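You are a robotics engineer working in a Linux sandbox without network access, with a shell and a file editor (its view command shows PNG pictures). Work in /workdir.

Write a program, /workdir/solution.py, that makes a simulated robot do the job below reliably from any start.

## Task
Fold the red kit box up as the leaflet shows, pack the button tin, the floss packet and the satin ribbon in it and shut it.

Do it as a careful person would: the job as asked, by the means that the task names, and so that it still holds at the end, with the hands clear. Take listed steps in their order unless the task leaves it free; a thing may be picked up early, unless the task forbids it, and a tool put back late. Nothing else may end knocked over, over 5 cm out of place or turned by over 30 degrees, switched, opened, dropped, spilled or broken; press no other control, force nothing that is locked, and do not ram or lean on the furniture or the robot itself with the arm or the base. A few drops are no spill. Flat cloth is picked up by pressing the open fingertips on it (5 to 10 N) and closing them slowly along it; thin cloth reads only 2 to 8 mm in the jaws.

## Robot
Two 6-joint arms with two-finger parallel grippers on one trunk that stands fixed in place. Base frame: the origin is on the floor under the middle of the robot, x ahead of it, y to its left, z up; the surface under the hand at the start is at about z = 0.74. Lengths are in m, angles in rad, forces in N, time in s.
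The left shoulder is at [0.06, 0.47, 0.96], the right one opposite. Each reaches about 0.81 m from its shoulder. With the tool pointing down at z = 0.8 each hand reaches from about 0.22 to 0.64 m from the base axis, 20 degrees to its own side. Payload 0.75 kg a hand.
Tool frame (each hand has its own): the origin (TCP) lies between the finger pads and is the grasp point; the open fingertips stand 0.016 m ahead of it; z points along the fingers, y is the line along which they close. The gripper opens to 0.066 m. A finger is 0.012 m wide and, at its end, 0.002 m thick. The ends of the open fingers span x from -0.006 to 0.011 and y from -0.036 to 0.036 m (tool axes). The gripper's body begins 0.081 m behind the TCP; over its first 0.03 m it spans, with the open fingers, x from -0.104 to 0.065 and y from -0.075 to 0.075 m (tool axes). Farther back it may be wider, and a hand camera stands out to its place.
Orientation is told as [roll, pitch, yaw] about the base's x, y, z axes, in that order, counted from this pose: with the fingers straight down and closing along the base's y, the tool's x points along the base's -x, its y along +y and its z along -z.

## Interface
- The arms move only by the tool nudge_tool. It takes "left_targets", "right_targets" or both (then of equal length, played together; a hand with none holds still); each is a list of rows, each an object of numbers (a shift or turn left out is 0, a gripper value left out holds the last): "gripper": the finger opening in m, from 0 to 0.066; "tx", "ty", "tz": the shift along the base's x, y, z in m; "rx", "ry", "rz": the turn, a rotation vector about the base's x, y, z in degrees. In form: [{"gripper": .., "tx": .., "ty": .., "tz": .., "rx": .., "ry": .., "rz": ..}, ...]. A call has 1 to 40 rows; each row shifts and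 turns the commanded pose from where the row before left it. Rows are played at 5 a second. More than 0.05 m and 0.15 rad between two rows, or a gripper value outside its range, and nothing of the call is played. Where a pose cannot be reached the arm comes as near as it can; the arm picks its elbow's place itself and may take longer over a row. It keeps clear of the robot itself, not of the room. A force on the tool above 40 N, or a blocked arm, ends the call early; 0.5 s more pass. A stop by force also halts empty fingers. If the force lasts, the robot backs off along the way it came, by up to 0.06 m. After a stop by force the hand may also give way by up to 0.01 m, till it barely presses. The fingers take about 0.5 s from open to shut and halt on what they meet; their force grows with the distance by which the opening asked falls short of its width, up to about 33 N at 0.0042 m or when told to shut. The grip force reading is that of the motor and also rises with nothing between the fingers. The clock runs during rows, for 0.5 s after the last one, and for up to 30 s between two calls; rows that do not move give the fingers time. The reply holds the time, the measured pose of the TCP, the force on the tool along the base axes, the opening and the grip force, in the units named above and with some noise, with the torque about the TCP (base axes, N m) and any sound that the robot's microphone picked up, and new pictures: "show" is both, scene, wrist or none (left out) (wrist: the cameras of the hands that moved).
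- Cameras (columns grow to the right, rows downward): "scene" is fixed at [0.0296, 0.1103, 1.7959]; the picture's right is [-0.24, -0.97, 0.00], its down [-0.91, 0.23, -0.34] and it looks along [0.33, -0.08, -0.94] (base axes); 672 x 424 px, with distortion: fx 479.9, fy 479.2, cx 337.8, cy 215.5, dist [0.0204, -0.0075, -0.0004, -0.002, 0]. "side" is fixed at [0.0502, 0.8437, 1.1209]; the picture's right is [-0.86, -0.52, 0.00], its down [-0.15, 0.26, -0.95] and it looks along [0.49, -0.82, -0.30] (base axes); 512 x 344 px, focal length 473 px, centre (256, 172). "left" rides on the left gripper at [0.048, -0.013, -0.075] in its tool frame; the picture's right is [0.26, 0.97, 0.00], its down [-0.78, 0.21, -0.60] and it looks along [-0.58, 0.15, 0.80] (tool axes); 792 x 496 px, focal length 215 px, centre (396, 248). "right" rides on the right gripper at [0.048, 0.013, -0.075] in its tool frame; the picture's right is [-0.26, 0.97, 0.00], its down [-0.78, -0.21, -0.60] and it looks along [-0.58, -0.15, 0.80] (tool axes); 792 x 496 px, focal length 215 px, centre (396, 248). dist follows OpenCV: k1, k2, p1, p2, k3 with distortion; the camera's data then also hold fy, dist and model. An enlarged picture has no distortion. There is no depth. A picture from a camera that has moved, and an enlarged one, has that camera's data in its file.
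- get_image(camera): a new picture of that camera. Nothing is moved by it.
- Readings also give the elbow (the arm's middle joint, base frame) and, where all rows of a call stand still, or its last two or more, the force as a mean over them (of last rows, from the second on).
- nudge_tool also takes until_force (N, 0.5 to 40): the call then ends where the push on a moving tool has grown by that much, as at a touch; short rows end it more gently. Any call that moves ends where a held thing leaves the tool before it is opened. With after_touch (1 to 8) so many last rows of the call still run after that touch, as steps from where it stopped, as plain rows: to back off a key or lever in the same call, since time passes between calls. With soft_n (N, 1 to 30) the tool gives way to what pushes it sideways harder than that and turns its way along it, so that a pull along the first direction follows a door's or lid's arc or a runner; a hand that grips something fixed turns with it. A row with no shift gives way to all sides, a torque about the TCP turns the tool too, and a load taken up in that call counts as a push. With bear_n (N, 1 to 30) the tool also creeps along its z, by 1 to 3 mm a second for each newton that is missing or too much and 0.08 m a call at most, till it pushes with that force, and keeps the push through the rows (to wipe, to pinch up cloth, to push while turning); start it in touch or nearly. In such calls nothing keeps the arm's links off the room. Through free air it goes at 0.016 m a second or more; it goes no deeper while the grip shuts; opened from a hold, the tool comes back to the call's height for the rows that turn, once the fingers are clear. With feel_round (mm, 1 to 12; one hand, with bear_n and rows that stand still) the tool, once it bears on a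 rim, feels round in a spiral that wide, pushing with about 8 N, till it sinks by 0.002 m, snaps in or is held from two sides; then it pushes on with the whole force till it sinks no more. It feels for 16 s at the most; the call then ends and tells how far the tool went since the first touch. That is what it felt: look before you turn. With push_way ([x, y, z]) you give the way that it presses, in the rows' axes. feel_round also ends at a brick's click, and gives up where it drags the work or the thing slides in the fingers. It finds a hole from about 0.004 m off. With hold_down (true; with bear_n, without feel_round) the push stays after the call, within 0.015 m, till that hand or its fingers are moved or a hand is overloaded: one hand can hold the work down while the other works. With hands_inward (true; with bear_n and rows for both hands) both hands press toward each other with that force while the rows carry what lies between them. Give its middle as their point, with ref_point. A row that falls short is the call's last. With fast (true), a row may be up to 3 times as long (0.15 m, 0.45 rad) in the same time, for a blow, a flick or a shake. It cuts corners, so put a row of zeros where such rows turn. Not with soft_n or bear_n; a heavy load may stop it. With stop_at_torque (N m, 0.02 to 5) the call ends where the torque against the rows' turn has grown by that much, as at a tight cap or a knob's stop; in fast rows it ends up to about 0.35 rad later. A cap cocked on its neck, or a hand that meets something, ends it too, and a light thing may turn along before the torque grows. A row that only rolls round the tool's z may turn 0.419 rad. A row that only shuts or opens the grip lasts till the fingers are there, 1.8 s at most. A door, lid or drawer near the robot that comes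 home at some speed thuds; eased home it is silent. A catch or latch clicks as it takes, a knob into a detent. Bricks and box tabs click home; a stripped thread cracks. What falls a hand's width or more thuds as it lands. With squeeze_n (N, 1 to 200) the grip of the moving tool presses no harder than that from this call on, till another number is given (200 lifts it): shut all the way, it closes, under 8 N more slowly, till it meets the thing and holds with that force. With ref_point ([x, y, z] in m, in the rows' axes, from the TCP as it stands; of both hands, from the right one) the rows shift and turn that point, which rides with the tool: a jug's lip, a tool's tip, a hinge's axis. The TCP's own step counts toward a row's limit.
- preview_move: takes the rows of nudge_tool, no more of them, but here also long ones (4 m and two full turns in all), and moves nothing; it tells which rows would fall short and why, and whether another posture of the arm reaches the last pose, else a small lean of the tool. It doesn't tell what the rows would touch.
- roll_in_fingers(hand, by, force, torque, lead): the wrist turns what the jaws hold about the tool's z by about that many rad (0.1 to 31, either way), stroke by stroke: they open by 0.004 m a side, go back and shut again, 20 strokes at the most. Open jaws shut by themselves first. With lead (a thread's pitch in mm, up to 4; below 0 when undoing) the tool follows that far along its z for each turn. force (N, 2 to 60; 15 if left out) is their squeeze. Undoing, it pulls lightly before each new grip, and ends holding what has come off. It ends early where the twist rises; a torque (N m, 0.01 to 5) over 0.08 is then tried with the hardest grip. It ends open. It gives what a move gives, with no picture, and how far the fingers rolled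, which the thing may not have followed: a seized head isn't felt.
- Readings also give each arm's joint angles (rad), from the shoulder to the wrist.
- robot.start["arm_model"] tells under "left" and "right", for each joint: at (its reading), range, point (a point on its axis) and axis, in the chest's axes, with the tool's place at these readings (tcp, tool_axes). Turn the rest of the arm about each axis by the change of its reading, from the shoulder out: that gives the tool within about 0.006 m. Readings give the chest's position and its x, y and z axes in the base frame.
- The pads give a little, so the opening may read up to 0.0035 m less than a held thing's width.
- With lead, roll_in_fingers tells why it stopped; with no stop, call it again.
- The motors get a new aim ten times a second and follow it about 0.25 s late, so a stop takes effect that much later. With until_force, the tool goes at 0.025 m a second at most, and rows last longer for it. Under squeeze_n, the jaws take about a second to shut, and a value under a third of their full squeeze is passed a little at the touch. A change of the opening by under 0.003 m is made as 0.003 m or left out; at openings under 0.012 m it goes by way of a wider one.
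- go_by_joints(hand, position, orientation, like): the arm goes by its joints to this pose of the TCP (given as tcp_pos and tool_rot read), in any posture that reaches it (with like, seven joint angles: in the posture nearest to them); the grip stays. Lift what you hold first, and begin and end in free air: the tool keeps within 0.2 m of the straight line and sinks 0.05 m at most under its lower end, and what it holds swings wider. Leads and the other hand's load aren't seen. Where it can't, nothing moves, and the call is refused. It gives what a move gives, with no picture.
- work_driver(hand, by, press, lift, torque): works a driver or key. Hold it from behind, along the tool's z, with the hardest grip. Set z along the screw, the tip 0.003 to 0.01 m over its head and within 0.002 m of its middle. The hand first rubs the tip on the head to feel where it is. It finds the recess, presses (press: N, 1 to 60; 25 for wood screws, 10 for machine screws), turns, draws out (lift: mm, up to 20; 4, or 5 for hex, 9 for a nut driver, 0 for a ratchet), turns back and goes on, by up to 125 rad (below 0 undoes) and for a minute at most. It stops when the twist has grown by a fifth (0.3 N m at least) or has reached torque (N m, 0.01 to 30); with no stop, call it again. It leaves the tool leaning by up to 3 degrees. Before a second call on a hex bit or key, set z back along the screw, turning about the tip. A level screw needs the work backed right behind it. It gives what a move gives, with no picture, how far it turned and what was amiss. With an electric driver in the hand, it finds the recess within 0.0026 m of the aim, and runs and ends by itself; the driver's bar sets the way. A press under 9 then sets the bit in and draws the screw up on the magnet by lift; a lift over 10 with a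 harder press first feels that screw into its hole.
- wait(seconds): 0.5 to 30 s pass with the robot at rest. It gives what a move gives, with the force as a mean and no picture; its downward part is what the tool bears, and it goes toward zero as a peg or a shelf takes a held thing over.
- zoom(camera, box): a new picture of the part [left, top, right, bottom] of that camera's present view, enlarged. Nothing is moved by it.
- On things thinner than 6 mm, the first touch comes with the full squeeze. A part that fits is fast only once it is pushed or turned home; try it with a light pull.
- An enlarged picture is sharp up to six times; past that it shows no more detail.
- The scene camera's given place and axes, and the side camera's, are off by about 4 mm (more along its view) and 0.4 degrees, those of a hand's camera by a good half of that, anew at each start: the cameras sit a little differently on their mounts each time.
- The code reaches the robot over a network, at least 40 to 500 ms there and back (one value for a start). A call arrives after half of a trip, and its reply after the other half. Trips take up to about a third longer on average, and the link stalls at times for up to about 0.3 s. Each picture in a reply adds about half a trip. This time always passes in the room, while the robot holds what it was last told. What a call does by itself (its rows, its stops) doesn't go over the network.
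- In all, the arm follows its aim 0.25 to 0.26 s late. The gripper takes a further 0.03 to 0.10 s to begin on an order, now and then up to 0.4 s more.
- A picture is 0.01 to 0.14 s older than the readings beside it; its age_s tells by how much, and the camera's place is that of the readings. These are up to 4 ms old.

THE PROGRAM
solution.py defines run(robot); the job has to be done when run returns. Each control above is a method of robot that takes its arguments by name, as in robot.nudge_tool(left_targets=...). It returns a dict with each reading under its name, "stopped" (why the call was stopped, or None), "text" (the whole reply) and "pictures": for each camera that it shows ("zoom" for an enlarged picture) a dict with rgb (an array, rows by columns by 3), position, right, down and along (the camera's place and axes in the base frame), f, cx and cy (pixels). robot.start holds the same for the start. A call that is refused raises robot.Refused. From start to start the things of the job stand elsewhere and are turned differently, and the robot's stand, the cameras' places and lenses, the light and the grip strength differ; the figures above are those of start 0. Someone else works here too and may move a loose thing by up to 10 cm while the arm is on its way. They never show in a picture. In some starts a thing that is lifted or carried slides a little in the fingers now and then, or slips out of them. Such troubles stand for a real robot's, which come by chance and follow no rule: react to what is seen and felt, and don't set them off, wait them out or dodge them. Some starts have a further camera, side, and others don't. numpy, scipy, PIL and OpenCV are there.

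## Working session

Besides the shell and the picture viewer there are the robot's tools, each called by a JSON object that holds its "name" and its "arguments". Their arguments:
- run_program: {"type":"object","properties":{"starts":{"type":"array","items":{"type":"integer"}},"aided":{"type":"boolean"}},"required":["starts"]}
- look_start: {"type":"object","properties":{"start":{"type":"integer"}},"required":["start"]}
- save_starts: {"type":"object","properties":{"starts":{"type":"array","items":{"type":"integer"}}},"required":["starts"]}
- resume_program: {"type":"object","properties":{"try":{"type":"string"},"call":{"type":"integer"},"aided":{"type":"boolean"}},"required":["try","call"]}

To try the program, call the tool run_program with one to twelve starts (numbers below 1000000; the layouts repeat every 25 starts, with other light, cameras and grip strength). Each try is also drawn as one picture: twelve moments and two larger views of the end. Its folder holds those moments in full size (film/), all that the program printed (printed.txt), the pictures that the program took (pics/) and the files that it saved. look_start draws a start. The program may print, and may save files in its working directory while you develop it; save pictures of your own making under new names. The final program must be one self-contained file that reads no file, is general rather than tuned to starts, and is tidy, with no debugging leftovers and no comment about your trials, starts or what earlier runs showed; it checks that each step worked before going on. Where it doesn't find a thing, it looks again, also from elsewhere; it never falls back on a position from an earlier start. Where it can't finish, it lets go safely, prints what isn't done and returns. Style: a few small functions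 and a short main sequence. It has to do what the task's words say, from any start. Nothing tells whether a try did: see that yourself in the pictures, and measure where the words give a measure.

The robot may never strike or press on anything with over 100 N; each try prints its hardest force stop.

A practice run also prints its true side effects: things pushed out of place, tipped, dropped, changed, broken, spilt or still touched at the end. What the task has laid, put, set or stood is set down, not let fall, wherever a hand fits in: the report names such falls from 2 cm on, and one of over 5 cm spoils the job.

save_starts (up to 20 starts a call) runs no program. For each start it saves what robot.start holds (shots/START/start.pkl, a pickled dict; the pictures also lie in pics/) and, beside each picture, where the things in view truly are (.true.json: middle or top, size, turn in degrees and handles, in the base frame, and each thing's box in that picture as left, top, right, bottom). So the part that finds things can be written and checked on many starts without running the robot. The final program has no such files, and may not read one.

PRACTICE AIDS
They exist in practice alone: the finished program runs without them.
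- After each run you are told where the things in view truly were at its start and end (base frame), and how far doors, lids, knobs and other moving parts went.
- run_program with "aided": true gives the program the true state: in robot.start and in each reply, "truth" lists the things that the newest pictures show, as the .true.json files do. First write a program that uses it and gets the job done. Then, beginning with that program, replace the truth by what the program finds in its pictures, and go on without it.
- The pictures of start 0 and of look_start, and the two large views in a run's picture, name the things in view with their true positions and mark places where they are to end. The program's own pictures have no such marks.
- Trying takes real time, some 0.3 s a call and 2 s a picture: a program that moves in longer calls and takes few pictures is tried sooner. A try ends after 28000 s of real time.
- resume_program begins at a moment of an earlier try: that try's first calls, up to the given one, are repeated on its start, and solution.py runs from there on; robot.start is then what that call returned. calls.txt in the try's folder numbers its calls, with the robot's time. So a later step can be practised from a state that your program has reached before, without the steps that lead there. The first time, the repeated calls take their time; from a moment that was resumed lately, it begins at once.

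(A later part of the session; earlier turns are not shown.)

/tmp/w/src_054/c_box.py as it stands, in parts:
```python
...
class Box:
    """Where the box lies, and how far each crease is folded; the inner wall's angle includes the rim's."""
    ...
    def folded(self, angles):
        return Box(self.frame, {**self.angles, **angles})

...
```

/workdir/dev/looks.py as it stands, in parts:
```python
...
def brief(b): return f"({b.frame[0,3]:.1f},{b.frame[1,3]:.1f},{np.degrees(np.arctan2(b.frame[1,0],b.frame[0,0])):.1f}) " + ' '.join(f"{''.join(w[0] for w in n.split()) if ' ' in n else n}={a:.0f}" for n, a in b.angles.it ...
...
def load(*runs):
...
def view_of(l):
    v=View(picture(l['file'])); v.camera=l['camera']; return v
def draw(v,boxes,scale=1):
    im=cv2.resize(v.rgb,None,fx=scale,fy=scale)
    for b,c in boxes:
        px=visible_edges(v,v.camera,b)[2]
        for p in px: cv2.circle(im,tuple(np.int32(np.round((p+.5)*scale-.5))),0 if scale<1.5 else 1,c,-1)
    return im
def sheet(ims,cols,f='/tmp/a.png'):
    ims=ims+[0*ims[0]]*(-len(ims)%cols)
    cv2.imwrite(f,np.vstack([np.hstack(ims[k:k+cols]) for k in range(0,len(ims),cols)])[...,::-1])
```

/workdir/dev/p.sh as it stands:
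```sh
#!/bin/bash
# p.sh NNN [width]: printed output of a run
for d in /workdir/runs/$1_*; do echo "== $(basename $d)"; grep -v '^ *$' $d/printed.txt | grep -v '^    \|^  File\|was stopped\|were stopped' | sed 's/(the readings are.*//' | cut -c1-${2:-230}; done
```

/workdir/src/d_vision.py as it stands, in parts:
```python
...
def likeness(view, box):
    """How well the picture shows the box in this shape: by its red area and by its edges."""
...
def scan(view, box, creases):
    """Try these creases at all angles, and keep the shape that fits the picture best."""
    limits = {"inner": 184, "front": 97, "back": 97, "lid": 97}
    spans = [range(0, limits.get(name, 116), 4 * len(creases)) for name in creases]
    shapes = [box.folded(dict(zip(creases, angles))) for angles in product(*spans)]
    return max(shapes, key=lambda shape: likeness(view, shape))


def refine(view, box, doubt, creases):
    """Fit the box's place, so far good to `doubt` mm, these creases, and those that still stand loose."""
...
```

{"name": "run_program", "arguments": {"starts": [2,10,11,4,7,8,9,28], "aided": true}}

```text
start 2: the program ran to its end; ended at 1121 s after 411 calls; force stops 0; side effects: none; picture: runs/055_start2/film.png
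truly, at the start (base frame, m): red kit box middle [0.369, 0.084, 0.741], turned 161.0 degrees; button tin middle [0.514, 0.343, 0.749], turned -37.0 degrees; red kit box inside top [0.369, 0.083, 0.742], turned 161.0 degrees; floss packet middle [0.376, 0.35, 0.749], turned -64.0 degrees; satin ribbon middle [0.601, -0.417, 0.749], turned -30.0 degrees; red kit box inner wall middle [0.424, 0.242, 0.741], turned to -0.0 degrees (shut 90.0, open 0.0); red kit box wall top middle [0.415, 0.216, 0.741], turned to -0.0 degrees (shut 90.0, open 0.0); red kit box right front ear middle [0.305, 0.225, 0.741], turned to -0.0 degrees (shut 90.0, open 0.0); red kit box back wall middle [0.333, -0.02, 0.741], turned to -0.0 degrees (shut 90.0, open 0.0); red kit box front wall middle [0.406, 0.189, 0.741], turned to -0.0 degrees (shut 90.0, open 0.0); red kit box left back ear middle [0.434, -0.055, 0.741], turned to 0.0 degrees (shut 90.0, open 0.0); red kit box lid middle [0.298, -0.121, 0.741], turned to -0.0 degrees (shut 90.0, open 0.0); red kit box left lid wing middle [0.389, -0.157, 0.741], turned to 0.0 degrees (shut 90.0, open 0.0); red kit box right back ear middle [0.232, 0.015, 0.741], turned to 0.0 degrees (shut 90.0, open 0.0); red kit box left side middle [0.47, 0.049, 0.741], turned to -0.0 degrees (shut 90.0, open 0.0); red kit box right lid wing middle [0.204, -0.093, 0.741], turned to 0.0 degrees (shut 90.0, open 0.0)
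truly, at the end (base frame, m): red kit box middle [0.405, 0.001, 0.741], turned -179.0 degrees; button tin middle [0.433, 0.031, 0.751], turned -90.0 degrees; red kit box inside top [0.405, 0.0, 0.742], turned -179.0 degrees; floss packet middle [0.373, 0.022, 0.751], turned -90.0 degrees; satin ribbon middle [0.419, -0.042, 0.751], turned 63.0 degrees; corner post middle [0.37, -0.85, 0.793], turned -90.0 degrees; red kit box wall top middle [0.404, 0.083, 0.793], turned to 91.8 degrees (shut 90.0, open 0.0); red kit box right front ear middle [0.352, 0.082, 0.767], turned to 89.6 degrees (shut 90.0, open 0.0)
truly, parts that move: red kit box inner wall turns from 90 (shut) to 0 (open) degrees: -0 at the start, -0 to 124.3 on the way, 87.4 at the end; red kit box wall top turns from 90 (shut) to 0 (open) degrees: -0 at the start, -0.3 to 93.2 on the way, 91.8 at the end; red kit box right front ear turns from 90 (shut) to 0 (open) degrees: -0 at the start, -27.5 to 133.7 on the way, 89.6 at the end; red kit box back wall turns from 90 (shut) to 0 (open) degrees: -0 at the start, -0.2 to 90.6 on the way, 88.2 at the end; red kit box front wall turns from 90 (shut) to 0 (open) degrees: -0 at the start, -0 to 90.5 on the way, 89.5 at the end; red kit box left back ear turns from 90 (shut) to 0 (open) degrees: 0 at the start, -8.8 to 164.8 on the way, 95.3 at the end; red kit box lid turns from 90 (shut) to 0 (open) degrees: -0 at the start, -1.1 to 91.1 on the way, 91.1 at the end; red kit box left lid wing turns from 90 (shut) to 0 (open) degrees: 0 at the start, 0 to 153.2 on the way, 90.8 at the end

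start 10: the program ran to its end; ended at 1112 s after 428 calls; force stops 0; side effects: none; picture: runs/055_start10/film.png
truly, at the start (base frame, m): red kit box middle [0.483, 0.045, 0.741], turned -174.0 degrees; button tin middle [0.686, 0.218, 0.749], turned -99.0 degrees; red kit box inside top [0.483, 0.044, 0.742], turned -174.0 degrees; floss packet middle [0.6, 0.321, 0.749], turned -133.0 degrees; satin ribbon middle [0.487, -0.374, 0.749], turned -15.0 degrees; red kit box right back ear middle [0.389, -0.076, 0.741], turned to 0.0 degrees (shut 90.0, open 0.0); red kit box right lid wing middle [0.41, -0.186, 0.741], turned to 0.0 degrees (shut 90.0, open 0.0); red kit box right side middle [0.376, 0.033, 0.741], turned to -0.0 degrees (shut 90.0, open 0.0); red kit box back wall middle [0.495, -0.065, 0.741], turned to -0.0 degrees (shut 90.0, open 0.0); red kit box lid middle [0.507, -0.171, 0.741], turned to 0.0 degrees (shut 90.0, open 0.0); red kit box right front ear middle [0.364, 0.144, 0.741], turned to -0.0 degrees (shut 90.0, open 0.0); red kit box lid flap middle [0.519, -0.273, 0.741], turned to 0.0 degrees (shut 90.0, open 0.0)
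truly, at the end (base frame, m): red kit box middle [0.407, 0.007, 0.741], turned -179.0 degrees; button tin middle [0.435, 0.042, 0.751], turned -88.0 degrees; red kit box inside top [0.407, 0.006, 0.742], turned -179.0 degrees; floss packet middle [0.374, 0.027, 0.751], turned -89.0 degrees; satin ribbon middle [0.423, -0.036, 0.751], turned -104.0 degrees; red kit box right front ear middle [0.353, 0.088, 0.767], turned to 89.6 degrees (shut 90.0, open 0.0); red kit box wall top middle [0.405, 0.09, 0.793], turned to 95.2 degrees (shut 90.0, open 0.0)
truly, parts that move: red kit box right back ear turns from 90 (shut) to 0 (open) degrees: 0 at the start, -23.2 to 165.8 on the way, 96.9 at the end; red kit box right lid wing turns from 90 (shut) to 0 (open) degrees: 0 at the start, 0 to 159.1 on the way, 94.5 at the end; red kit box right side turns from 90 (shut) to 0 (open) degrees: -0 at the start, -0 to 147.4 on the way, 89.7 at the end; red kit box back wall turns from 90 (shut) to 0 (open) degrees: -0 at the start, -0.6 to 90.6 on the way, 88.4 at the end; red kit box lid turns from 90 (shut) to 0 (open) degrees: 0 at the start, -1.1 to 92.4 on the way, 92.4 at the end; red kit box right front ear turns from 90 (shut) to 0 (open) degrees: -0 at the start, -23.3 to 131.5 on the way, 89.6 at the end; red kit box lid flap turns from 90 (shut) to 0 (open) degrees: 0 at the start, 0 to 119.8 on the way, 87.6 at the end; red kit box inner wall turns from 90 (shut) to 0 (open) degrees: -0 at the start, -0 to 91.6 on the way, 84 at the end

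start 11: the program ran to its end; ended at 1414 s after 455 calls; force stops 0; side effects: none; picture: runs/055_start11/film.png
truly, at the start (base frame, m): red kit box middle [0.436, 0.205, 0.741], turned 169.0 degrees; button tin middle [0.302, 0.509, 0.749], turned -132.0 degrees; red kit box inside top [0.435, 0.204, 0.742], turned 169.0 degrees; floss packet middle [0.311, 0.43, 0.749], turned 3.0 degrees; satin ribbon middle [0.435, -0.315, 0.749], turned -163.0 degrees; red kit box right lid wing middle [0.296, 0.007, 0.741], turned to 0.0 degrees (shut 90.0, open 0.0); red kit box right back ear middle [0.309, 0.118, 0.741], turned to 0.0 degrees (shut 90.0, open 0.0); red kit box lid middle [0.393, -0.008, 0.741], turned to 0.0 degrees (shut 90.0, open 0.0); red kit box back wall middle [0.414, 0.096, 0.741], turned to -0.0 degrees (shut 90.0, open 0.0); red kit box lid flap middle [0.372, -0.109, 0.741], turned to 0.0 degrees (shut 90.0, open 0.0); red kit box right side middle [0.331, 0.226, 0.741], turned to -0.0 degrees (shut 90.0, open 0.0); red kit box left lid wing middle [0.488, -0.032, 0.741], turned to 0.0 degrees (shut 90.0, open 0.0); red kit box right front ear middle [0.353, 0.335, 0.741], turned to -0.0 degrees (shut 90.0, open 0.0); red kit box inner wall middle [0.469, 0.369, 0.741], turned to -0.0 degrees (shut 90.0, open 0.0); red kit box left back ear middle [0.519, 0.076, 0.741], turned to 0.0 degrees (shut 90.0, open 0.0); red kit box wall top middle [0.463, 0.341, 0.741], turned to -0.0 degrees (shut 90.0, open 0.0)
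truly, at the end (base frame, m): red kit box middle [0.394, -0.001, 0.741], turned -178.0 degrees; button tin middle [0.42, 0.028, 0.751], turned -89.0 degrees; red kit box inside top [0.394, -0.002, 0.742], turned -178.0 degrees; floss packet middle [0.364, 0.016, 0.751], turned 92.0 degrees; satin ribbon middle [0.413, -0.041, 0.751], turned 110.0 degrees; corner post middle [0.32, -0.75, 0.793], turned -90.0 degrees; corner post middle [0.32, -0.81, 0.793], turned -90.0 degrees; door panel middle [0.436, -0.775, 0.793], turned -90.0 degrees; corner post middle [0.32, -0.87, 0.793], turned -90.0 degrees; window panel middle [0.544, -0.775, 0.793], turned -90.0 degrees; red kit box right back ear middle [0.343, -0.081, 0.767], turned to 97.5 degrees (shut 90.0, open 0.0)
truly, parts that move: red kit box right lid wing turns from 90 (shut) to 0 (open) degrees: 0 at the start, 0 to 158.1 on the way, 94.2 at the end; red kit box right back ear turns from 90 (shut) to 0 (open) degrees: 0 at the start, -24.3 to 165.7 on the way, 97.5 at the end; red kit box lid turns from 90 (shut) to 0 (open) degrees: 0 at the start, -1 to 93.2 on the way, 93.2 at the end; red kit box back wall turns from 90 (shut) to 0 (open) degrees: -0 at the start, -0.4 to 90.6 on the way, 88.5 at the end; red kit box lid flap turns from 90 (shut) to 0 (open) degrees: 0 at the start, 0 to 124 on the way, 86.8 at the end; red kit box right side turns from 90 (shut) to 0 (open) degrees: -0 at the start, -0 to 147.7 on the way, 89.7 at the end; red kit box left lid wing turns from 90 (shut) to 0 (open) degrees: 0 at the start, 0 to 152.9 on the way, 90.8 at the end; red kit box right front ear turns from 90 (shut) to 0 (open) degrees: -0 at the start, -24.4 to 132.2 on the way, 89.6 at the end

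start 4: the program ran to its end; ended at 1220 s after 451 calls; force stops 0; side effects: none; picture: runs/055_start4/film.png
truly, at the start (base frame, m): red kit box middle [0.46, 0.158, 0.741], turned 160.0 degrees; button tin middle [0.624, 0.294, 0.75], turned 162.0 degrees; red kit box inside top [0.46, 0.157, 0.742], turned 160.0 degrees; floss packet middle [0.367, 0.383, 0.749], turned 165.0 degrees; satin ribbon middle [0.441, -0.321, 0.749], turned 167.0 degrees; red kit box right lid wing middle [0.291, -0.016, 0.741], turned to 0.0 degrees (shut 90.0, open 0.0); red kit box lid middle [0.384, -0.046, 0.741], turned to 0.0 degrees (shut 90.0, open 0.0); red kit box right front ear middle [0.399, 0.299, 0.741], turned to -0.0 degrees (shut 90.0, open 0.0); red kit box right back ear middle [0.322, 0.092, 0.741], turned to 0.0 degrees (shut 90.0, open 0.0); red kit box lid flap middle [0.348, -0.143, 0.741], turned to 0.0 degrees (shut 90.0, open 0.0); red kit box right side middle [0.36, 0.195, 0.741], turned to -0.0 degrees (shut 90.0, open 0.0); red kit box back wall middle [0.421, 0.054, 0.741], turned to -0.0 degrees (shut 90.0, open 0.0); red kit box front wall middle [0.498, 0.262, 0.741], turned to -0.0 degrees (shut 90.0, open 0.0); red kit box wall top middle [0.508, 0.288, 0.741], turned to 0.0 degrees (shut 90.0, open 0.0); red kit box inner wall middle [0.518, 0.314, 0.741], turned to 0.0 degrees (shut 90.0, open 0.0); red kit box left lid wing middle [0.475, -0.084, 0.741], turned to 0.0 degrees (shut 90.0, open 0.0)
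truly, at the end (base frame, m): red kit box middle [0.405, 0.003, 0.741], turned -179.0 degrees; button tin middle [0.432, 0.031, 0.751], turned -89.0 degrees; red kit box inside top [0.405, 0.002, 0.742], turned -179.0 degrees; floss packet middle [0.374, 0.022, 0.751], turned 90.0 degrees; satin ribbon middle [0.42, -0.039, 0.751], turned 79.0 degrees; corner post middle [0.37, -0.85, 0.793], turned -90.0 degrees; red kit box wall top middle [0.404, 0.086, 0.793], turned to 92.7 degrees (shut 90.0, open 0.0); red kit box right front ear middle [0.352, 0.085, 0.767], turned to 89.6 degrees (shut 90.0, open 0.0)
truly, parts that move: red kit box right lid wing turns from 90 (shut) to 0 (open) degrees: 0 at the start, 0 to 159.5 on the way, 94.8 at the end; red kit box lid turns from 90 (shut) to 0 (open) degrees: 0 at the start, -1.1 to 92.3 on the way, 92.3 at the end; red kit box right front ear turns from 90 (shut) to 0 (open) degrees: -0 at the start, -34.2 to 133.1 on the way, 89.6 at the end; red kit box right back ear turns from 90 (shut) to 0 (open) degrees: 0 at the start, -34.1 to 165.3 on the way, 96.2 at the end; red kit box lid flap turns from 90 (shut) to 0 (open) degrees: 0 at the start, 0 to 124 on the way, 87.7 at the end; red kit box right side turns from 90 (shut) to 0 (open) degrees: -0 at the start, -0 to 151.4 on the way, 89.5 at the end; red kit box back wall turns from 90 (shut) to 0 (open) degrees: -0 at the start, -0.2 to 90.6 on the way, 88.4 at the end; red kit box front wall turns from 90 (shut) to 0 (open) degrees: -0 at the start, -0 to 90.5 on the way, 89.5 at the end

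start 7: the program ran to its end; ended at 1297 s after 355 calls; force stops 0; side effects: none; picture: runs/055_start7/film.png
truly, at the start (base frame, m): red kit box middle [0.459, 0.079, 0.741], turned -176.0 degrees; button tin middle [0.623, 0.314, 0.749], turned -178.0 degrees; red kit box inside top [0.459, 0.078, 0.742], turned -176.0 degrees; floss packet middle [0.489, 0.352, 0.749], turned -9.0 degrees; satin ribbon middle [0.565, -0.452, 0.749], turned 145.0 degrees; red kit box right back ear middle [0.361, -0.038, 0.741], turned to 0.0 degrees (shut 90.0, open 0.0); red kit box right lid wing middle [0.378, -0.149, 0.741], turned to 0.0 degrees (shut 90.0, open 0.0); red kit box right front ear middle [0.344, 0.182, 0.741], turned to -0.0 degrees (shut 90.0, open 0.0); red kit box back wall middle [0.467, -0.031, 0.741], turned to -0.0 degrees (shut 90.0, open 0.0); red kit box lid middle [0.475, -0.138, 0.741], turned to 0.0 degrees (shut 90.0, open 0.0); red kit box wall top middle [0.448, 0.218, 0.741], turned to -0.0 degrees (shut 90.0, open 0.0); red kit box front wall middle [0.45, 0.19, 0.741], turned to -0.0 degrees (shut 90.0, open 0.0); red kit box inner wall middle [0.446, 0.246, 0.741], turned to -0.0 degrees (shut 90.0, open 0.0); red kit box right side middle [0.352, 0.071, 0.741], turned to -0.0 degrees (shut 90.0, open 0.0); red kit box lid flap middle [0.483, -0.24, 0.741], turned to 0.0 degrees (shut 90.0, open 0.0); red kit box left lid wing middle [0.573, -0.134, 0.741], turned to 0.0 degrees (shut 90.0, open 0.0)
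truly, at the end (base frame, m): red kit box middle [0.386, 0.057, 0.741], turned -179.0 degrees; button tin middle [0.623, 0.314, 0.749], turned -178.0 degrees; red kit box inside top [0.386, 0.056, 0.742], turned -179.0 degrees; floss packet middle [0.489, 0.352, 0.749], turned -9.0 degrees; satin ribbon middle [0.565, -0.452, 0.749], turned 145.0 degrees; red kit box lid flap middle [0.392, -0.264, 0.741], turned to 0.1 degrees (shut 90.0, open 0.0); red kit box inner wall middle [0.384, 0.224, 0.741], turned to -0.0 degrees (shut 90.0, open 0.0); red kit box right front ear middle [0.284, 0.159, 0.767], turned to -43.7 degrees (shut 90.0, open 0.0); red kit box right lid wing middle [0.292, -0.166, 0.741], turned to 0.1 degrees (shut 90.0, open 0.0); red kit box wall top middle [0.384, 0.196, 0.741], turned to 0.1 degrees (shut 90.0, open 0.0); red kit box lid middle [0.39, -0.161, 0.741], turned to 0.0 degrees (shut 90.0, open 0.0); red kit box front wall middle [0.385, 0.168, 0.741], turned to -0.0 degrees (shut 90.0, open 0.0); red kit box left front ear middle [0.443, 0.148, 0.772], turned to 74.8 degrees (shut 90.0, open 0.0); red kit box left lid wing middle [0.488, -0.163, 0.741], turned to 0.1 degrees (shut 90.0, open 0.0)
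truly, parts that move: red kit box right back ear turns from 90 (shut) to 0 (open) degrees: 0 at the start, -77 to 0 on the way, -43.5 at the end; red kit box right lid wing turns from 90 (shut) to 0 (open) degrees: 0 at the start, 0 to 0.1 on the way, 0.1 at the end; red kit box right front ear turns from 90 (shut) to 0 (open) degrees: -0 at the start, -76.3 to 0.1 on the way, -43.7 at the end; red kit box back wall turns from 90 (shut) to 0 (open) degrees: -0 at the start, -0.1 to -0 on the way, -0 at the end; red kit box lid turns from 90 (shut) to 0 (open) degrees: 0 at the start, 0 to 0.2 on the way, 0 at the end; red kit box wall top turns from 90 (shut) to 0 (open) degrees: -0 at the start, -0 to 0.1 on the way, 0.1 at the end; red kit box front wall turns from 90 (shut) to 0 (open) degrees: -0 at the start, -0 to 0.1 on the way, -0 at the end; red kit box inner wall turns from 90 (shut) to 0 (open) degrees: -0 at the start, -0 to -0 on the way, -0 at the end

start 8: the program ran to its end; ended at 1289 s after 431 calls; force stops 0; side effects: none; picture: runs/055_start8/film.png
truly, at the start (base frame, m): red kit box middle [0.357, 0.119, 0.741], turned -40.0 degrees; button tin middle [0.32, 0.353, 0.749], turned 16.0 degrees; red kit box inside top [0.358, 0.12, 0.742], turned -40.0 degrees; floss packet middle [0.385, 0.513, 0.749], turned -75.0 degrees; satin ribbon middle [0.573, -0.221, 0.749], turned 169.0 degrees; red kit box front wall middle [0.286, 0.034, 0.741], turned to -0.0 degrees (shut 90.0, open 0.0); red kit box wall top middle [0.268, 0.013, 0.741], turned to -0.0 degrees (shut 90.0, open 0.0); red kit box inner wall middle [0.25, -0.009, 0.741], turned to -0.0 degrees (shut 90.0, open 0.0); red kit box right front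 ear middle [0.367, -0.035, 0.741], turned to -0.0 degrees (shut 90.0, open 0.0); red kit box left front ear middle [0.204, 0.102, 0.741], turned to -0.0 degrees (shut 90.0, open 0.0); red kit box left lid wing middle [0.425, 0.352, 0.741], turned to 0.0 degrees (shut 90.0, open 0.0); red kit box right side middle [0.439, 0.05, 0.741], turned to -0.0 degrees (shut 90.0, open 0.0); red kit box left side middle [0.275, 0.188, 0.741], turned to -0.0 degrees (shut 90.0, open 0.0); red kit box left back ear middle [0.346, 0.272, 0.741], turned to 0.0 degrees (shut 90.0, open 0.0); red kit box lid middle [0.497, 0.286, 0.741], turned to 0.0 degrees (shut 90.0, open 0.0); red kit box lid flap middle [0.563, 0.364, 0.741], turned to 0.0 degrees (shut 90.0, open 0.0)
truly, at the end (base frame, m): red kit box middle [0.403, -0.008, 0.741], turned -2.0 degrees; button tin middle [0.434, 0.025, 0.751], turned 88.0 degrees; red kit box inside top [0.403, -0.006, 0.742], turned -2.0 degrees; floss packet middle [0.374, 0.011, 0.751], turned -92.0 degrees; satin ribbon middle [0.419, -0.051, 0.751], turned -102.0 degrees; corner post middle [0.32, -0.75, 0.793], turned -90.0 degrees; corner post middle [0.32, -0.81, 0.793], turned -90.0 degrees; door panel middle [0.436, -0.775, 0.793], turned -90.0 degrees; red kit box wall top middle [0.4, -0.09, 0.793], turned to 89.8 degrees (shut 90.0, open 0.0); corner post middle [0.32, -0.87, 0.793], turned -90.0 degrees; red kit box left front ear middle [0.348, -0.088, 0.767], turned to 89.6 degrees (shut 90.0, open 0.0)
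truly, parts that move: red kit box front wall turns from 90 (shut) to 0 (open) degrees: -0 at the start, -0 to 90.5 on the way, 89.5 at the end; red kit box wall top turns from 90 (shut) to 0 (open) degrees: -0 at the start, -0.2 to 91 on the way, 89.8 at the end; red kit box inner wall turns from 90 (shut) to 0 (open) degrees: -0 at the start, -0.1 to 128.6 on the way, 89.4 at the end; red kit box right front ear turns from 90 (shut) to 0 (open) degrees: -0 at the start, -8.4 to 132.9 on the way, 89.6 at the end; red kit box left front ear turns from 90 (shut) to 0 (open) degrees: -0 at the start, -27.7 to 132.8 on the way, 89.6 at the end; red kit box left lid wing turns from 90 (shut) to 0 (open) degrees: 0 at the start, 0 to 156 on the way, 92.7 at the end; red kit box right side turns from 90 (shut) to 0 (open) degrees: -0 at the start, -0 to 141.8 on the way, 89.2 at the end; red kit box left side turns from 90 (shut) to 0 (open) degrees: -0 at the start, -0 to 148.9 on the way, 89.3 at the end

start 9: the program ran to its end; ended at 1186 s after 422 calls; force stops 0; side effects: none; picture: runs/055_start9/film.png
truly, at the start (base frame, m): red kit box middle [0.436, -0.056, 0.741], turned 11.0 degrees; button tin middle [0.652, 0.386, 0.749], turned 138.0 degrees; red kit box inside top [0.435, -0.055, 0.742], turned 11.0 degrees; floss packet middle [0.439, 0.378, 0.749], turned 170.0 degrees; satin ribbon middle [0.473, -0.321, 0.749], turned -15.0 degrees; red kit box left side middle [0.33, -0.075, 0.741], turned to 0.0 degrees (shut 90.0, open 0.0); red kit box left front ear middle [0.351, -0.185, 0.741], turned to -0.0 degrees (shut 90.0, open 0.0); red kit box lid middle [0.396, 0.158, 0.741], turned to 0.0 degrees (shut 90.0,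 open 0.0); red kit box lid flap middle [0.377, 0.259, 0.741], turned to 0.0 degrees (shut 90.0, open 0.0); red kit box front wall middle [0.456, -0.165, 0.741], turned to -0.0 degrees (shut 90.0, open 0.0); red kit box left lid wing middle [0.298, 0.144, 0.741], turned to 0.0 degrees (shut 90.0, open 0.0); red kit box wall top middle [0.461, -0.193, 0.741], turned to -0.0 degrees (shut 90.0, open 0.0); red kit box left back ear middle [0.31, 0.033, 0.741], turned to 0.0 degrees (shut 90.0, open 0.0); red kit box right lid wing middle [0.491, 0.18, 0.741], turned to 0.0 degrees (shut 90.0, open 0.0); red kit box inner wall middle [0.466, -0.22, 0.741], turned to -0.0 degrees (shut 90.0, open 0.0); red kit box back wall middle [0.415, 0.053, 0.741], turned to -0.0 degrees (shut 90.0, open 0.0)
truly, at the end (base frame, m): red kit box middle [0.407, -0.009, 0.741], turned -3.0 degrees; button tin middle [0.437, 0.018, 0.751], turned 88.0 degrees; red kit box inside top [0.407, -0.008, 0.742], turned -3.0 degrees; floss packet middle [0.379, 0.011, 0.751], turned -93.0 degrees; satin ribbon middle [0.418, -0.052, 0.751], turned 73.0 degrees; red kit box wall top middle [0.403, -0.091, 0.793], turned to 95.1 degrees (shut 90.0, open 0.0); red kit box left front ear middle [0.352, -0.089, 0.767], turned to 89.6 degrees (shut 90.0, open 0.0)
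truly, parts that move: red kit box left side turns from 90 (shut) to 0 (open) degrees: 0 at the start, 0 to 147.6 on the way, 90.3 at the end; red kit box left front ear turns from 90 (shut) to 0 (open) degrees: -0 at the start, -23.9 to 132.2 on the way, 89.6 at the end; red kit box lid turns from 90 (shut) to 0 (open) degrees: 0 at the start, -1 to 93.7 on the way, 93.7 at the end; red kit box lid flap turns from 90 (shut) to 0 (open) degrees: 0 at the start, 0 to 120.8 on the way, 86.3 at the end; red kit box front wall turns from 90 (shut) to 0 (open) degrees: -0 at the start, -0 to 90.5 on the way, 89.5 at the end; red kit box left lid wing turns from 90 (shut) to 0 (open) degrees: 0 at the start, 0 to 158.2 on the way, 94.1 at the end; red kit box wall top turns from 90 (shut) to 0 (open) degrees: -0 at the start, -0 to 112 on the way, 95.1 at the end; red kit box left back ear turns from 90 (shut) to 0 (open) degrees: 0 at the start, -23.8 to 162.9 on the way, 96.4 at the end

start 28: the program ran to its end; ended at 1125 s after 432 calls; force stops 0; side effects: none; picture: runs/055_start28/film.png
truly, at the start (base frame, m): red kit box middle [0.502, 0.2, 0.741], turned 161.0 degrees; button tin middle [0.6, 0.381, 0.751], turned 104.0 degrees; red kit box inside top [0.501, 0.199, 0.742], turned 161.0 degrees; floss packet middle [0.718, 0.427, 0.749], turned -29.0 degrees; satin ribbon middle [0.455, -0.302, 0.749], turned -123.0 degrees; red kit box right front ear middle [0.437, 0.34, 0.741], turned to -0.0 degrees (shut 90.0, open 0.0); red kit box right side middle [0.4, 0.235, 0.741], turned to -0.0 degrees (shut 90.0, open 0.0); red kit box right lid wing middle [0.337, 0.022, 0.741], turned to 0.0 degrees (shut 90.0, open 0.0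); red kit box front wall middle [0.537, 0.305, 0.741], turned to -0.0 degrees (shut 90.0, open 0.0); red kit box lid middle [0.431, -0.006, 0.741], turned to 0.0 degrees (shut 90.0, open 0.0); red kit box lid flap middle [0.398, -0.103, 0.741], turned to 0.0 degrees (shut 90.0, open 0.0); red kit box wall top middle [0.547, 0.332, 0.741], turned to -0.0 degrees (shut 90.0, open 0.0); red kit box right back ear middle [0.365, 0.13, 0.741], turned to 0.0 degrees (shut 90.0, open 0.0); red kit box inner wall middle [0.556, 0.358, 0.741], turned to -0.0 degrees (shut 90.0, open 0.0); red kit box back wall middle [0.466, 0.095, 0.741], turned to -0.0 degrees (shut 90.0, open 0.0); red kit box left lid wing middle [0.523, -0.041, 0.741], turned to 0.0 degrees (shut 90.0, open 0.0)
truly, at the end (base frame, m): red kit box middle [0.399, 0.002, 0.741], turned -180.0 degrees; button tin middle [0.426, 0.032, 0.751], turned 91.0 degrees; red kit box inside top [0.399, 0.001, 0.742], turned -180.0 degrees; floss packet middle [0.368, 0.026, 0.751], turned -88.0 degrees; satin ribbon middle [0.421, -0.046, 0.751], turned -33.0 degrees; corner post middle [0.42, -0.8, 0.793], turned -90.0 degrees
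truly, parts that move: red kit box right front ear turns from 90 (shut) to 0 (open) degrees: -0 at the start, -24 to 133.7 on the way, 89.6 at the end; red kit box right side turns from 90 (shut) to 0 (open) degrees: -0 at the start, -0 to 147.6 on the way, 89.6 at the end; red kit box right lid wing turns from 90 (shut) to 0 (open) degrees: 0 at the start, 0 to 156.4 on the way, 92.8 at the end; red kit box front wall turns from 90 (shut) to 0 (open) degrees: -0 at the start, -0 to 90.5 on the way, 89.5 at the end; red kit box lid turns from 90 (shut) to 0 (open) degrees: 0 at the start, -1.1 to 92.6 on the way, 92.6 at the end; red kit box lid flap turns from 90 (shut) to 0 (open) degrees: 0 at the start, 0 to 122.3 on the way, 87.4 at the end; red kit box wall top turns from 90 (shut) to 0 (open) degrees: -0 at the start, -0 to 108.5 on the way, 93.8 at the end; red kit box right back ear turns from 90 (shut) to 0 (open) degrees: 0 at the start, -23.9 to 165.6 on the way, 97.2 at the end
```

```bash
cd /workdir; python3 dev/b.py 055; dev/p.sh 055 | sed -n '/055_start7/,/055_start8/p' | head -60
```

```text
##### 055_start10
cal#27: (10, (1.6)) side 1 (480,41,6.2)  | near#69: . . . . 9/8 88/87 | far#94: 8/9 84/84 | ears#114: -2/-1 74/75 -11/-10 74/73 | hem#150: 7/0 6/0 1/1 24/22(e3) 76/73 | front#167: 25/20 45/48(e4) | lock#200: clicks 88/90 | fear#211: -1/-1 98/98 | near_ear#231: -10/-10 99/99 | fwing#256: -1/0 9/10 90/90 | nwing#281: 11/10 96/95 | flap#303: -2/0 4/3 28/28 65/64 | back#334: 16/18 33/34 | tin#366: . . . . . . . . | floss#382: . . . . | ribbon#397: . . . . | shut#421: . . . {#420 F back 96/34 lid 81/92 flap 90/88 (404,1,1.0) ERR [ 0.6 -11.1] 0.1} {#421 tin None true [431.6 37.4 751. ] -88.0 tilt 0} {#421 packet None true [370.5 22.6 751. ] -89.0 tilt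 0} | {END (403,3,0.9) front=90 rim=95 inner=179 back=34 lid=92 flap=88 fs=90 ffe=90 fbe=97 fw=90 ns=90 nfe=90 nbe=98 nw=94 t=1112}
##### 055_start11
cal#27: (10, (1.4)) side 1 (436,202,-11.7)  | near#99: #31:tin-none-search . . . . . -1/0 -1/0 2/2 {Trouble: the left hand can't reach [324. 30. 815.]} 2/2 26/26 88/88 | far#129: -1/0 5/4 32/31 85/84 | ears#149: -2/-1 75/76 -11/-10 75/75 | hem#179: 3/0 3/2 23/21 78/74 | front#196: 22/19 42/48(e6) | lock#229: clicks 89/90 | fear#240: -0/-1 99/99 | near_ear#260: -10/-10 99/99 | fwing#285: -2/0 12/9 92/91 | nwing#315: -1/0 1/0 16/16 95/94 | flap#337: -1/0 -0/0 28/28 64/64 | back#376: 18/19 34/34 | tin#391: . . . . | floss#406: . . . . | ribbon#424: . . . #421:ribbon-none-set_down . | shut#448: . . . {#447 F back 94/34 lid 85/93 flap 90/87 (395,-4,1.6) ERR [ 0.8 -9.7] 0.0} {#448 tin None true [420.2 24.6 751. ] -89.0 tilt 0} {#448 packet None true [364.1 12.8 751. ] 92.0 tilt 0} | {END (394,-4,1.6) front=90 rim=96 inner=179 back=34 lid=93 flap=87 fs=90 ffe=90 fbe=98 fw=91 ns=90 nfe=90 nbe=98 nw=94 t=1413}
##### 055_start2
cal#27: (10, (1.6)) side 1 (363,86,-18.9)  | near#51: -1/0 8/9 89/88 | far#95: -1/0 0/0 5/6 {Trouble: the left hand can't reach [494. 82. 814.]} 6/6 85/84 | ears#115: -2/-1 74/74 -13/-12 74/74 | hem#155: 3/0 1/0 1/1 4/3 18/16 75/75 | front#172: 20/21 46/47 | lock#205: clicks 89/90 | fear#216: -1/-1 100/98 | near_ear#236: -13/-12 100/98 | fwing#261: 1/0 7/10 91/91 | nwing#286: 1/0 8/9 93/92 | flap#303: 11/9 61/61 | back#334: 18/18 33/33 | tin#349: . . . . | floss#364: . . . . | ribbon#380: . . . . | shut#404: . . . {#403 F back 93/33 lid 85/91 flap 90/89 (400,2,1.1) ERR [ 0.2 -10.8] -0.0} {#404 tin None true [427.4 32.9 751. ] -90.0 tilt 0} {#404 packet None true [367.4 23.6 751. ] -90.0 tilt 0} | {END (400,3,1.0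) front=90 rim=92 inner=179 back=33 lid=91 flap=89 fs=89 ffe=90 fbe=98 fw=91 ns=89 nfe=90 nbe=97 nw=92 t=1120}
##### 055_start28
cal#27: (10, (1.8)) side 1 (506,197,-19.0)  | near#69: . . . . 1/0 10/10 88/87 | far#94: 6/8 83/83 | ears#114: -2/-1 73/74 -10/-10 76/75 | hem#159: 2/0 1/0 0/0 1/0 2/1 28/25 77/74 | front#176: 25/20 45/48(e4) | lock#209: clicks 89/90 | fear#220: -1/-1 98/99 | near_ear#240: -10/-10 97/99 | fwing#265: -2/0 10/10 91/91 | nwing#290: 11/10 95/93 | flap#307: -3/0 12/15 62/62 | back#338: 17/18 33/34 | tin#354: . . . . | floss#386: . . . . . . . . | ribbon#401: . . . . | shut#425: . #404:packet-none-check_contents . {#424 F back 95/34 lid 83/93 flap 90/87 (402,-1,0.2) ERR [ -0.4 -10.9] 0.1} {#425 tin None true [429.5 29.9 751. ] 91.0 tilt 0} {#425 packet None true [371.5 24.2 751. ] -88.0 tilt 0} | {END (402,0,0.2) front=90 rim=94 inner=179 back=34 lid=93 flap=87 fs=90 ffe=90 fbe=99 fw=91 ns=90 nfe=90 nbe=98 nw=93 t=1125}
##### 055_start4
cal#27: (9, (1.0)) side 1 (458,156,-20.4)  | near#74: . . . . 5/4 33/33 90/90 | far#99: 8/9 84/84 | ears#119: -2/-1 75/76 -2/-16 74/73 | hem#164: 4/0 -0/0 0/0 0/0 2/2 24/22 76/73 | front#181: 19/19(e4) 43/48(e7) | lock#234: {#193 !! stopped in row 30 (left hand): the held thing left the tool; the commanded pose is now the measured one follow<roll_over<l} {Trouble: stopped in row 30 (left hand): the held thing left the tool; the commanded pose is now the measured one} {#202 F (396,-32,-0.7) ERR [ 0. -9.] 0.3} clicks 88/90 | fear#245: -2/-1 98/98 | near_ear#265: -10/-16 99/98 | fwing#290: 10/10 91/91 | nwing#315: 1/0 11/10 95/95 | flap#332: 7/7 61/62 | back#363: 17/18 33/34 | tin#387: . . . . . . | floss#402: . . . . | ribbon#420: . . . #417:ribbon-none-set_down . | shut#444: . #423:packet-none-check_contents . {#443 F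 back 95/33 lid 83/92 flap 90/88 (403,1,0.7) ERR [ 0.3 -10.4] 0.1} {#444 tin None true [429.5 29.3 751. ] -89.0 tilt 0} {#444 packet None true [371.5 20.4 751. ] 90.0 tilt 0} | {END (402,1,0.6) front=90 rim=93 inner=179 back=33 lid=92 flap=88 fs=89 ffe=90 fbe=98 fw=90 ns=90 nfe=90 nbe=98 nw=95 t=1219}
##### 055_start7
cal#27: (10, (2.4)) side 1 (458,75,3.2)  | near#94: #31:ribbon-none-search #33:ribbon-none-search #36:ribbon-none-search #39:ribbon-none-search . -2/0 -0/0 22/0(e3) 67/1 0/1 24/26(e3) 98/97 | far#119: -3/0 9/9 84/83 | -1/-1 74/75 -2/-43 -1/-43 -3/-43 -1/-43 -1/-43 -1/-43 {Trouble: the near front ear doesn't stay folded} 74/75 -1/-44 -1/-44 -1/-44 -1/-44 -1/-44 -1/-44 {Trouble: the near front ear doesn't stay folded} 74/75 -1/-44 -1/-44 -1/-44 -1/-44 -1/-44 -1/-44 {Trouble: the near front ear doesn't stay folded} 74/75 -1/-44 -1/-44 -1/-44 -1/-44 -1/-44 -1/-44 {Trouble: the near front ear doesn't stay folded} 74/75 -1/-44 -1/-44 -1/-44 -1/-44 -1/-44 -1/-44 {Trouble: the near front ear doesn't stay folded} {GAVE UP ears} {END (384,54,-0.3) fs=79 ffe=75 ns=92 nfe=-44 nbe=-44 t=1296}
##### 055_start8
cal#27: (10, (2.5)) side -1 (355,120,-39.4)  | near#77: . . . . -1/0 9/10 90/88 | far#102: 7/8 85/84 | ears#122: -1/-1 74/75 -14/-12 73/73 | hem#167: 3/0 1/0 0/0 0/0 1/1 12/12 76/75 | front#184: 19/20 47/46 | lock#217: clicks 89/90 | fear#228: -1/-1 100/99 | near_ear#248: {#238 packet [383. 504. -75.] err [ 4.5 -10.1] clear_table} -12/-12 98/97 | fwing#273: 11/11 92/92 | nwing#298: -1/0 17/15(e3) 94/93 | flap#320: 1/0 25/24 63/62 | back#351: 19/19 35/34 | tin#366: . . {#360 L (401,-2,0.1) ERR [0.2 4.9] 0.6 a=0.69} . . | floss#381: . . . . | ribbon#400: . . . #397:ribbon-none-set_down . | shut#424: . . . {#423 F back 95/34 lid 82/92 flap 90/88 (401,-5,-1.6) ERR [-0.4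 10.8] -0.1} {#424 tin None true [432.8 27.1 751. ] 88.0 tilt 0} {#424 packet None true [372.9 12.5 751. ] -92.0 tilt 0} | {END (402,-6,-1.4) front=90 rim=90 inner=179 back=34 lid=92 flap=88 fs=89 ffe=90 fbe=98 fw=92 ns=89 nfe=90 nbe=96 nw=93 t=1289}
##### 055_start9
cal#27: (10, (1.2)) side -1 (430,-54,11.3)  | near#69: . . . . -1/0 7/7 88/87 | far#94: -1/0 8/9 85/84 | ears#114: -1/-1 75/75 -11/-10 73/73 | hem#159: 2/0 1/0 1/0 1/0 1/1 24/21 78/75 | front#176: 24/19 42/46(e5) | lock#209: clicks 89/90 | fear#220: -0/-1 100/100 | near_ear#240: -10/-10 98/97 | fwing#265: 1/0 15/14 90/90 | nwing#290: 14/14 95/94 | flap#312: 1/0 29/28 63/63 | back#343: 0/0(e3) 18/18 34/34 | tin#361: . . . . . | floss#376: . . . . | ribbon#391: . . . . | shut#415: . #394:packet-none-check_contents . {#414 F back 93/34 lid 86/94 flap 90/86 (401,-7,-2.1) ERR [0.5 9.7] 0.1} {#415 tin None true [430.5 20. 751. ] 88.0 tilt 0} {#415 packet None true [372.6 12.4 751. ] -93.0 tilt 0} | {END (401,-7,-2.3) front=90 rim=95 inner=179 back=34 lid=94 flap=86 fs=90 ffe=90 fbe=99 fw=90 ns=90 nfe=90 nbe=96 nw=94 t=1186}
== 055_start7
  cal (10, np.float64(2.4)) side 1 (458,75,3.2) G [-1.4 -4.1]
== cal #27 t=70
  #31 ribbon None  true [ 552.7 -458.1  749. ] 145.0 tilt 0 search
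  #33 ribbon None  true [ 552.7 -458.1  749. ] 145.0 tilt 0 search
  #36 ribbon None  true [ 552.7 -458.1  749. ] 145.0 tilt 0 search
  #39 ribbon None  true [ 552.7 -458.1  749. ] 145.0 tilt 0 search
  #42 ribbon None  true [ 552.7 -458.1  749. ] 145.0 tilt 0 search
  #45 ribbon None  true [ 552.7 -458.1  749. ] 145.0 tilt 0 search
  #48 ribbon [ 552. -458.    0.]   search
  #56 F (450,-2,1.2)   
  #61 F ns -2/0    
  #66 F ns -0/0    
  #71 F ns 22/0 (452,0,-0.8) ERR [-2.7  3.1] 0.2 a=0.47 
  #77 F ns 67/1    
  #83 F ns 0/1    
  #88 F ns 24/26 (456,1,-1.3) ERR [2.1 3.1] 0.0  
  #94 F ns 98/97    
== near #94 t=294
  #103 F (379,47,-0.7)   
  #108 F fs -3/0    
  #113 F fs 9/9    
  #119 F fs 84/83    
== far #119 t=372
  #125 F ffe -1/-1    
  #131 F ffe 74/75    
  #133 F nfe -2/-43    
  #139 F nfe -1/-43    
  #145 F nfe -3/-43    
  #151 F nfe -1/-43    
  #157 F nfe -1/-43    
  #163 F nfe -1/-43    
Trouble: the near front ear doesn't stay folded
  #172 F (380,47,-0.4)   
  #177 F ffe 74/75    
  #179 F nfe -1/-44    
  #185 F nfe -1/-44    
  #191 F nfe -1/-44    
  #197 F nfe -1/-44    
  #203 F nfe -1/-44    
  #209 F nfe -1/-44    
Trouble: the near front ear doesn't stay folded
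  #218 F (381,49,-0.5)   
  #223 F ffe 74/75    
  #225 F nfe -1/-44    
  #231 F nfe -1/-44    
  #237 F nfe -1/-44    
  #243 F nfe -1/-44    
  #249 F nfe -1/-44    
  #255 F nfe -1/-44    
Trouble: the near front ear doesn't stay folded
  #264 F (382,51,-0.4)   
  #269 F ffe 74/75    
  #271 F nfe -1/-44    
  #277 F nfe -1/-44    
  #283 F nfe -1/-44    
  #289 F nfe -1/-44    
  #295 F nfe -1/-44    
  #301 F nfe -1/-44    
Trouble: the near front ear doesn't stay folded
```

View /workdir/runs/055_start7/film.png

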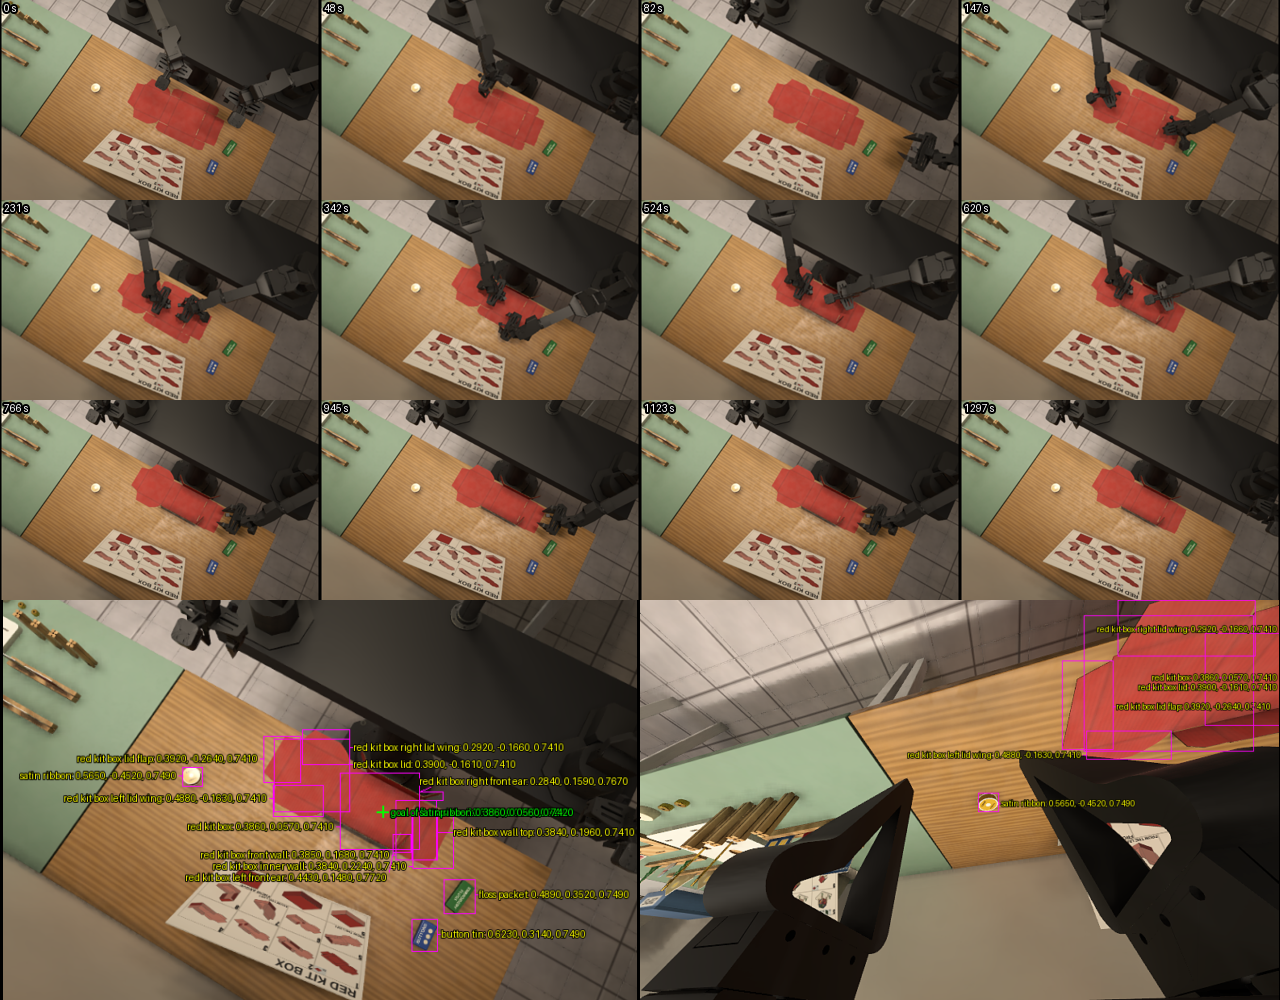

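```bash
cd /workdir && cat > /tmp/w/r8.py <<'E'
exec(open('/workdir/dev/looks.py').read())
L=[l for l in load('055_start7') if l['n'] in (66,71,77,133)]
ims=[]
for l in L:
    v=view_of(l); b=refine(v,scan(v,Box(*l['belief']),l['creases']),l['doubt'],l['creases'])
    ims.append(draw(v,[(Box(*l['true']),(0,255,0)),(b,(0,255,255))],.85))
sheet(ims,2)
E
python3 /tmp/w/r8.py
```

```text
(no output)
```

View /tmp/a.png

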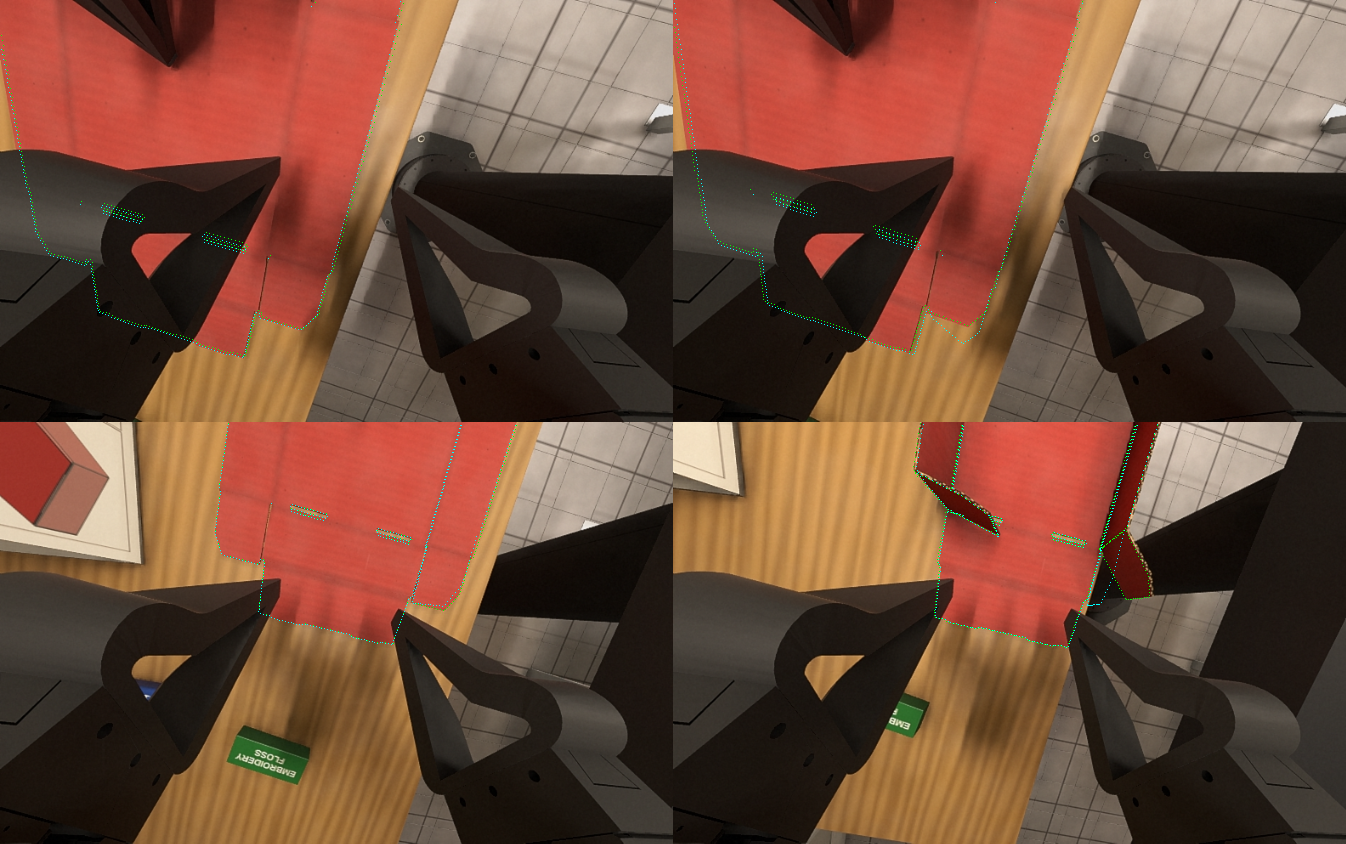

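```bash
cd /workdir && cat > /tmp/w/r8.py <<'E'
exec(open('/workdir/dev/looks.py').read())
L=[l for l in load('055_start7') if l['n'] in (71,77)]
ims=[]
for l in L:
    v=view_of(l); b=Box(*l['belief']); print(brief(b),'|',brief(Box(*l['true'])))
    print([(a,round(likeness(v,b.folded({'near side':a})))) for a in range(0,100,8)])
    ims+= [np.uint8(127+127*v.votes[...,None]*np.ones(3)), np.uint8(np.clip(200*v.redness,0,255)[...,None]*np.ones(3))]
sheet([cv2.resize(i,None,fx=.6,fy=.6) for i in ims],2)
E
python3 /tmp/w/r8.py
```

```text
(451.6,0.7,1.0) ns=15 | (455.0,-2.7,-1.0) 
[(0, 7949), (8, 7955), (16, 8011), (24, 8127), (32, 7919), (40, 7577), (48, 7139), (56, 6605), (64, 6026), (72, 5604), (80, 5617), (88, 5618), (96, 5620)]
(452.4,0.4,-0.8) ns=87 | (454.0,-2.6,-1.2) 
[(0, 5502), (8, 5341), (16, 5272), (24, 5195), (32, 5143), (40, 5145), (48, 5198), (56, 5265), (64, 5366), (72, 5524), (80, 5319), (88, 5140), (96, 4936)]
```

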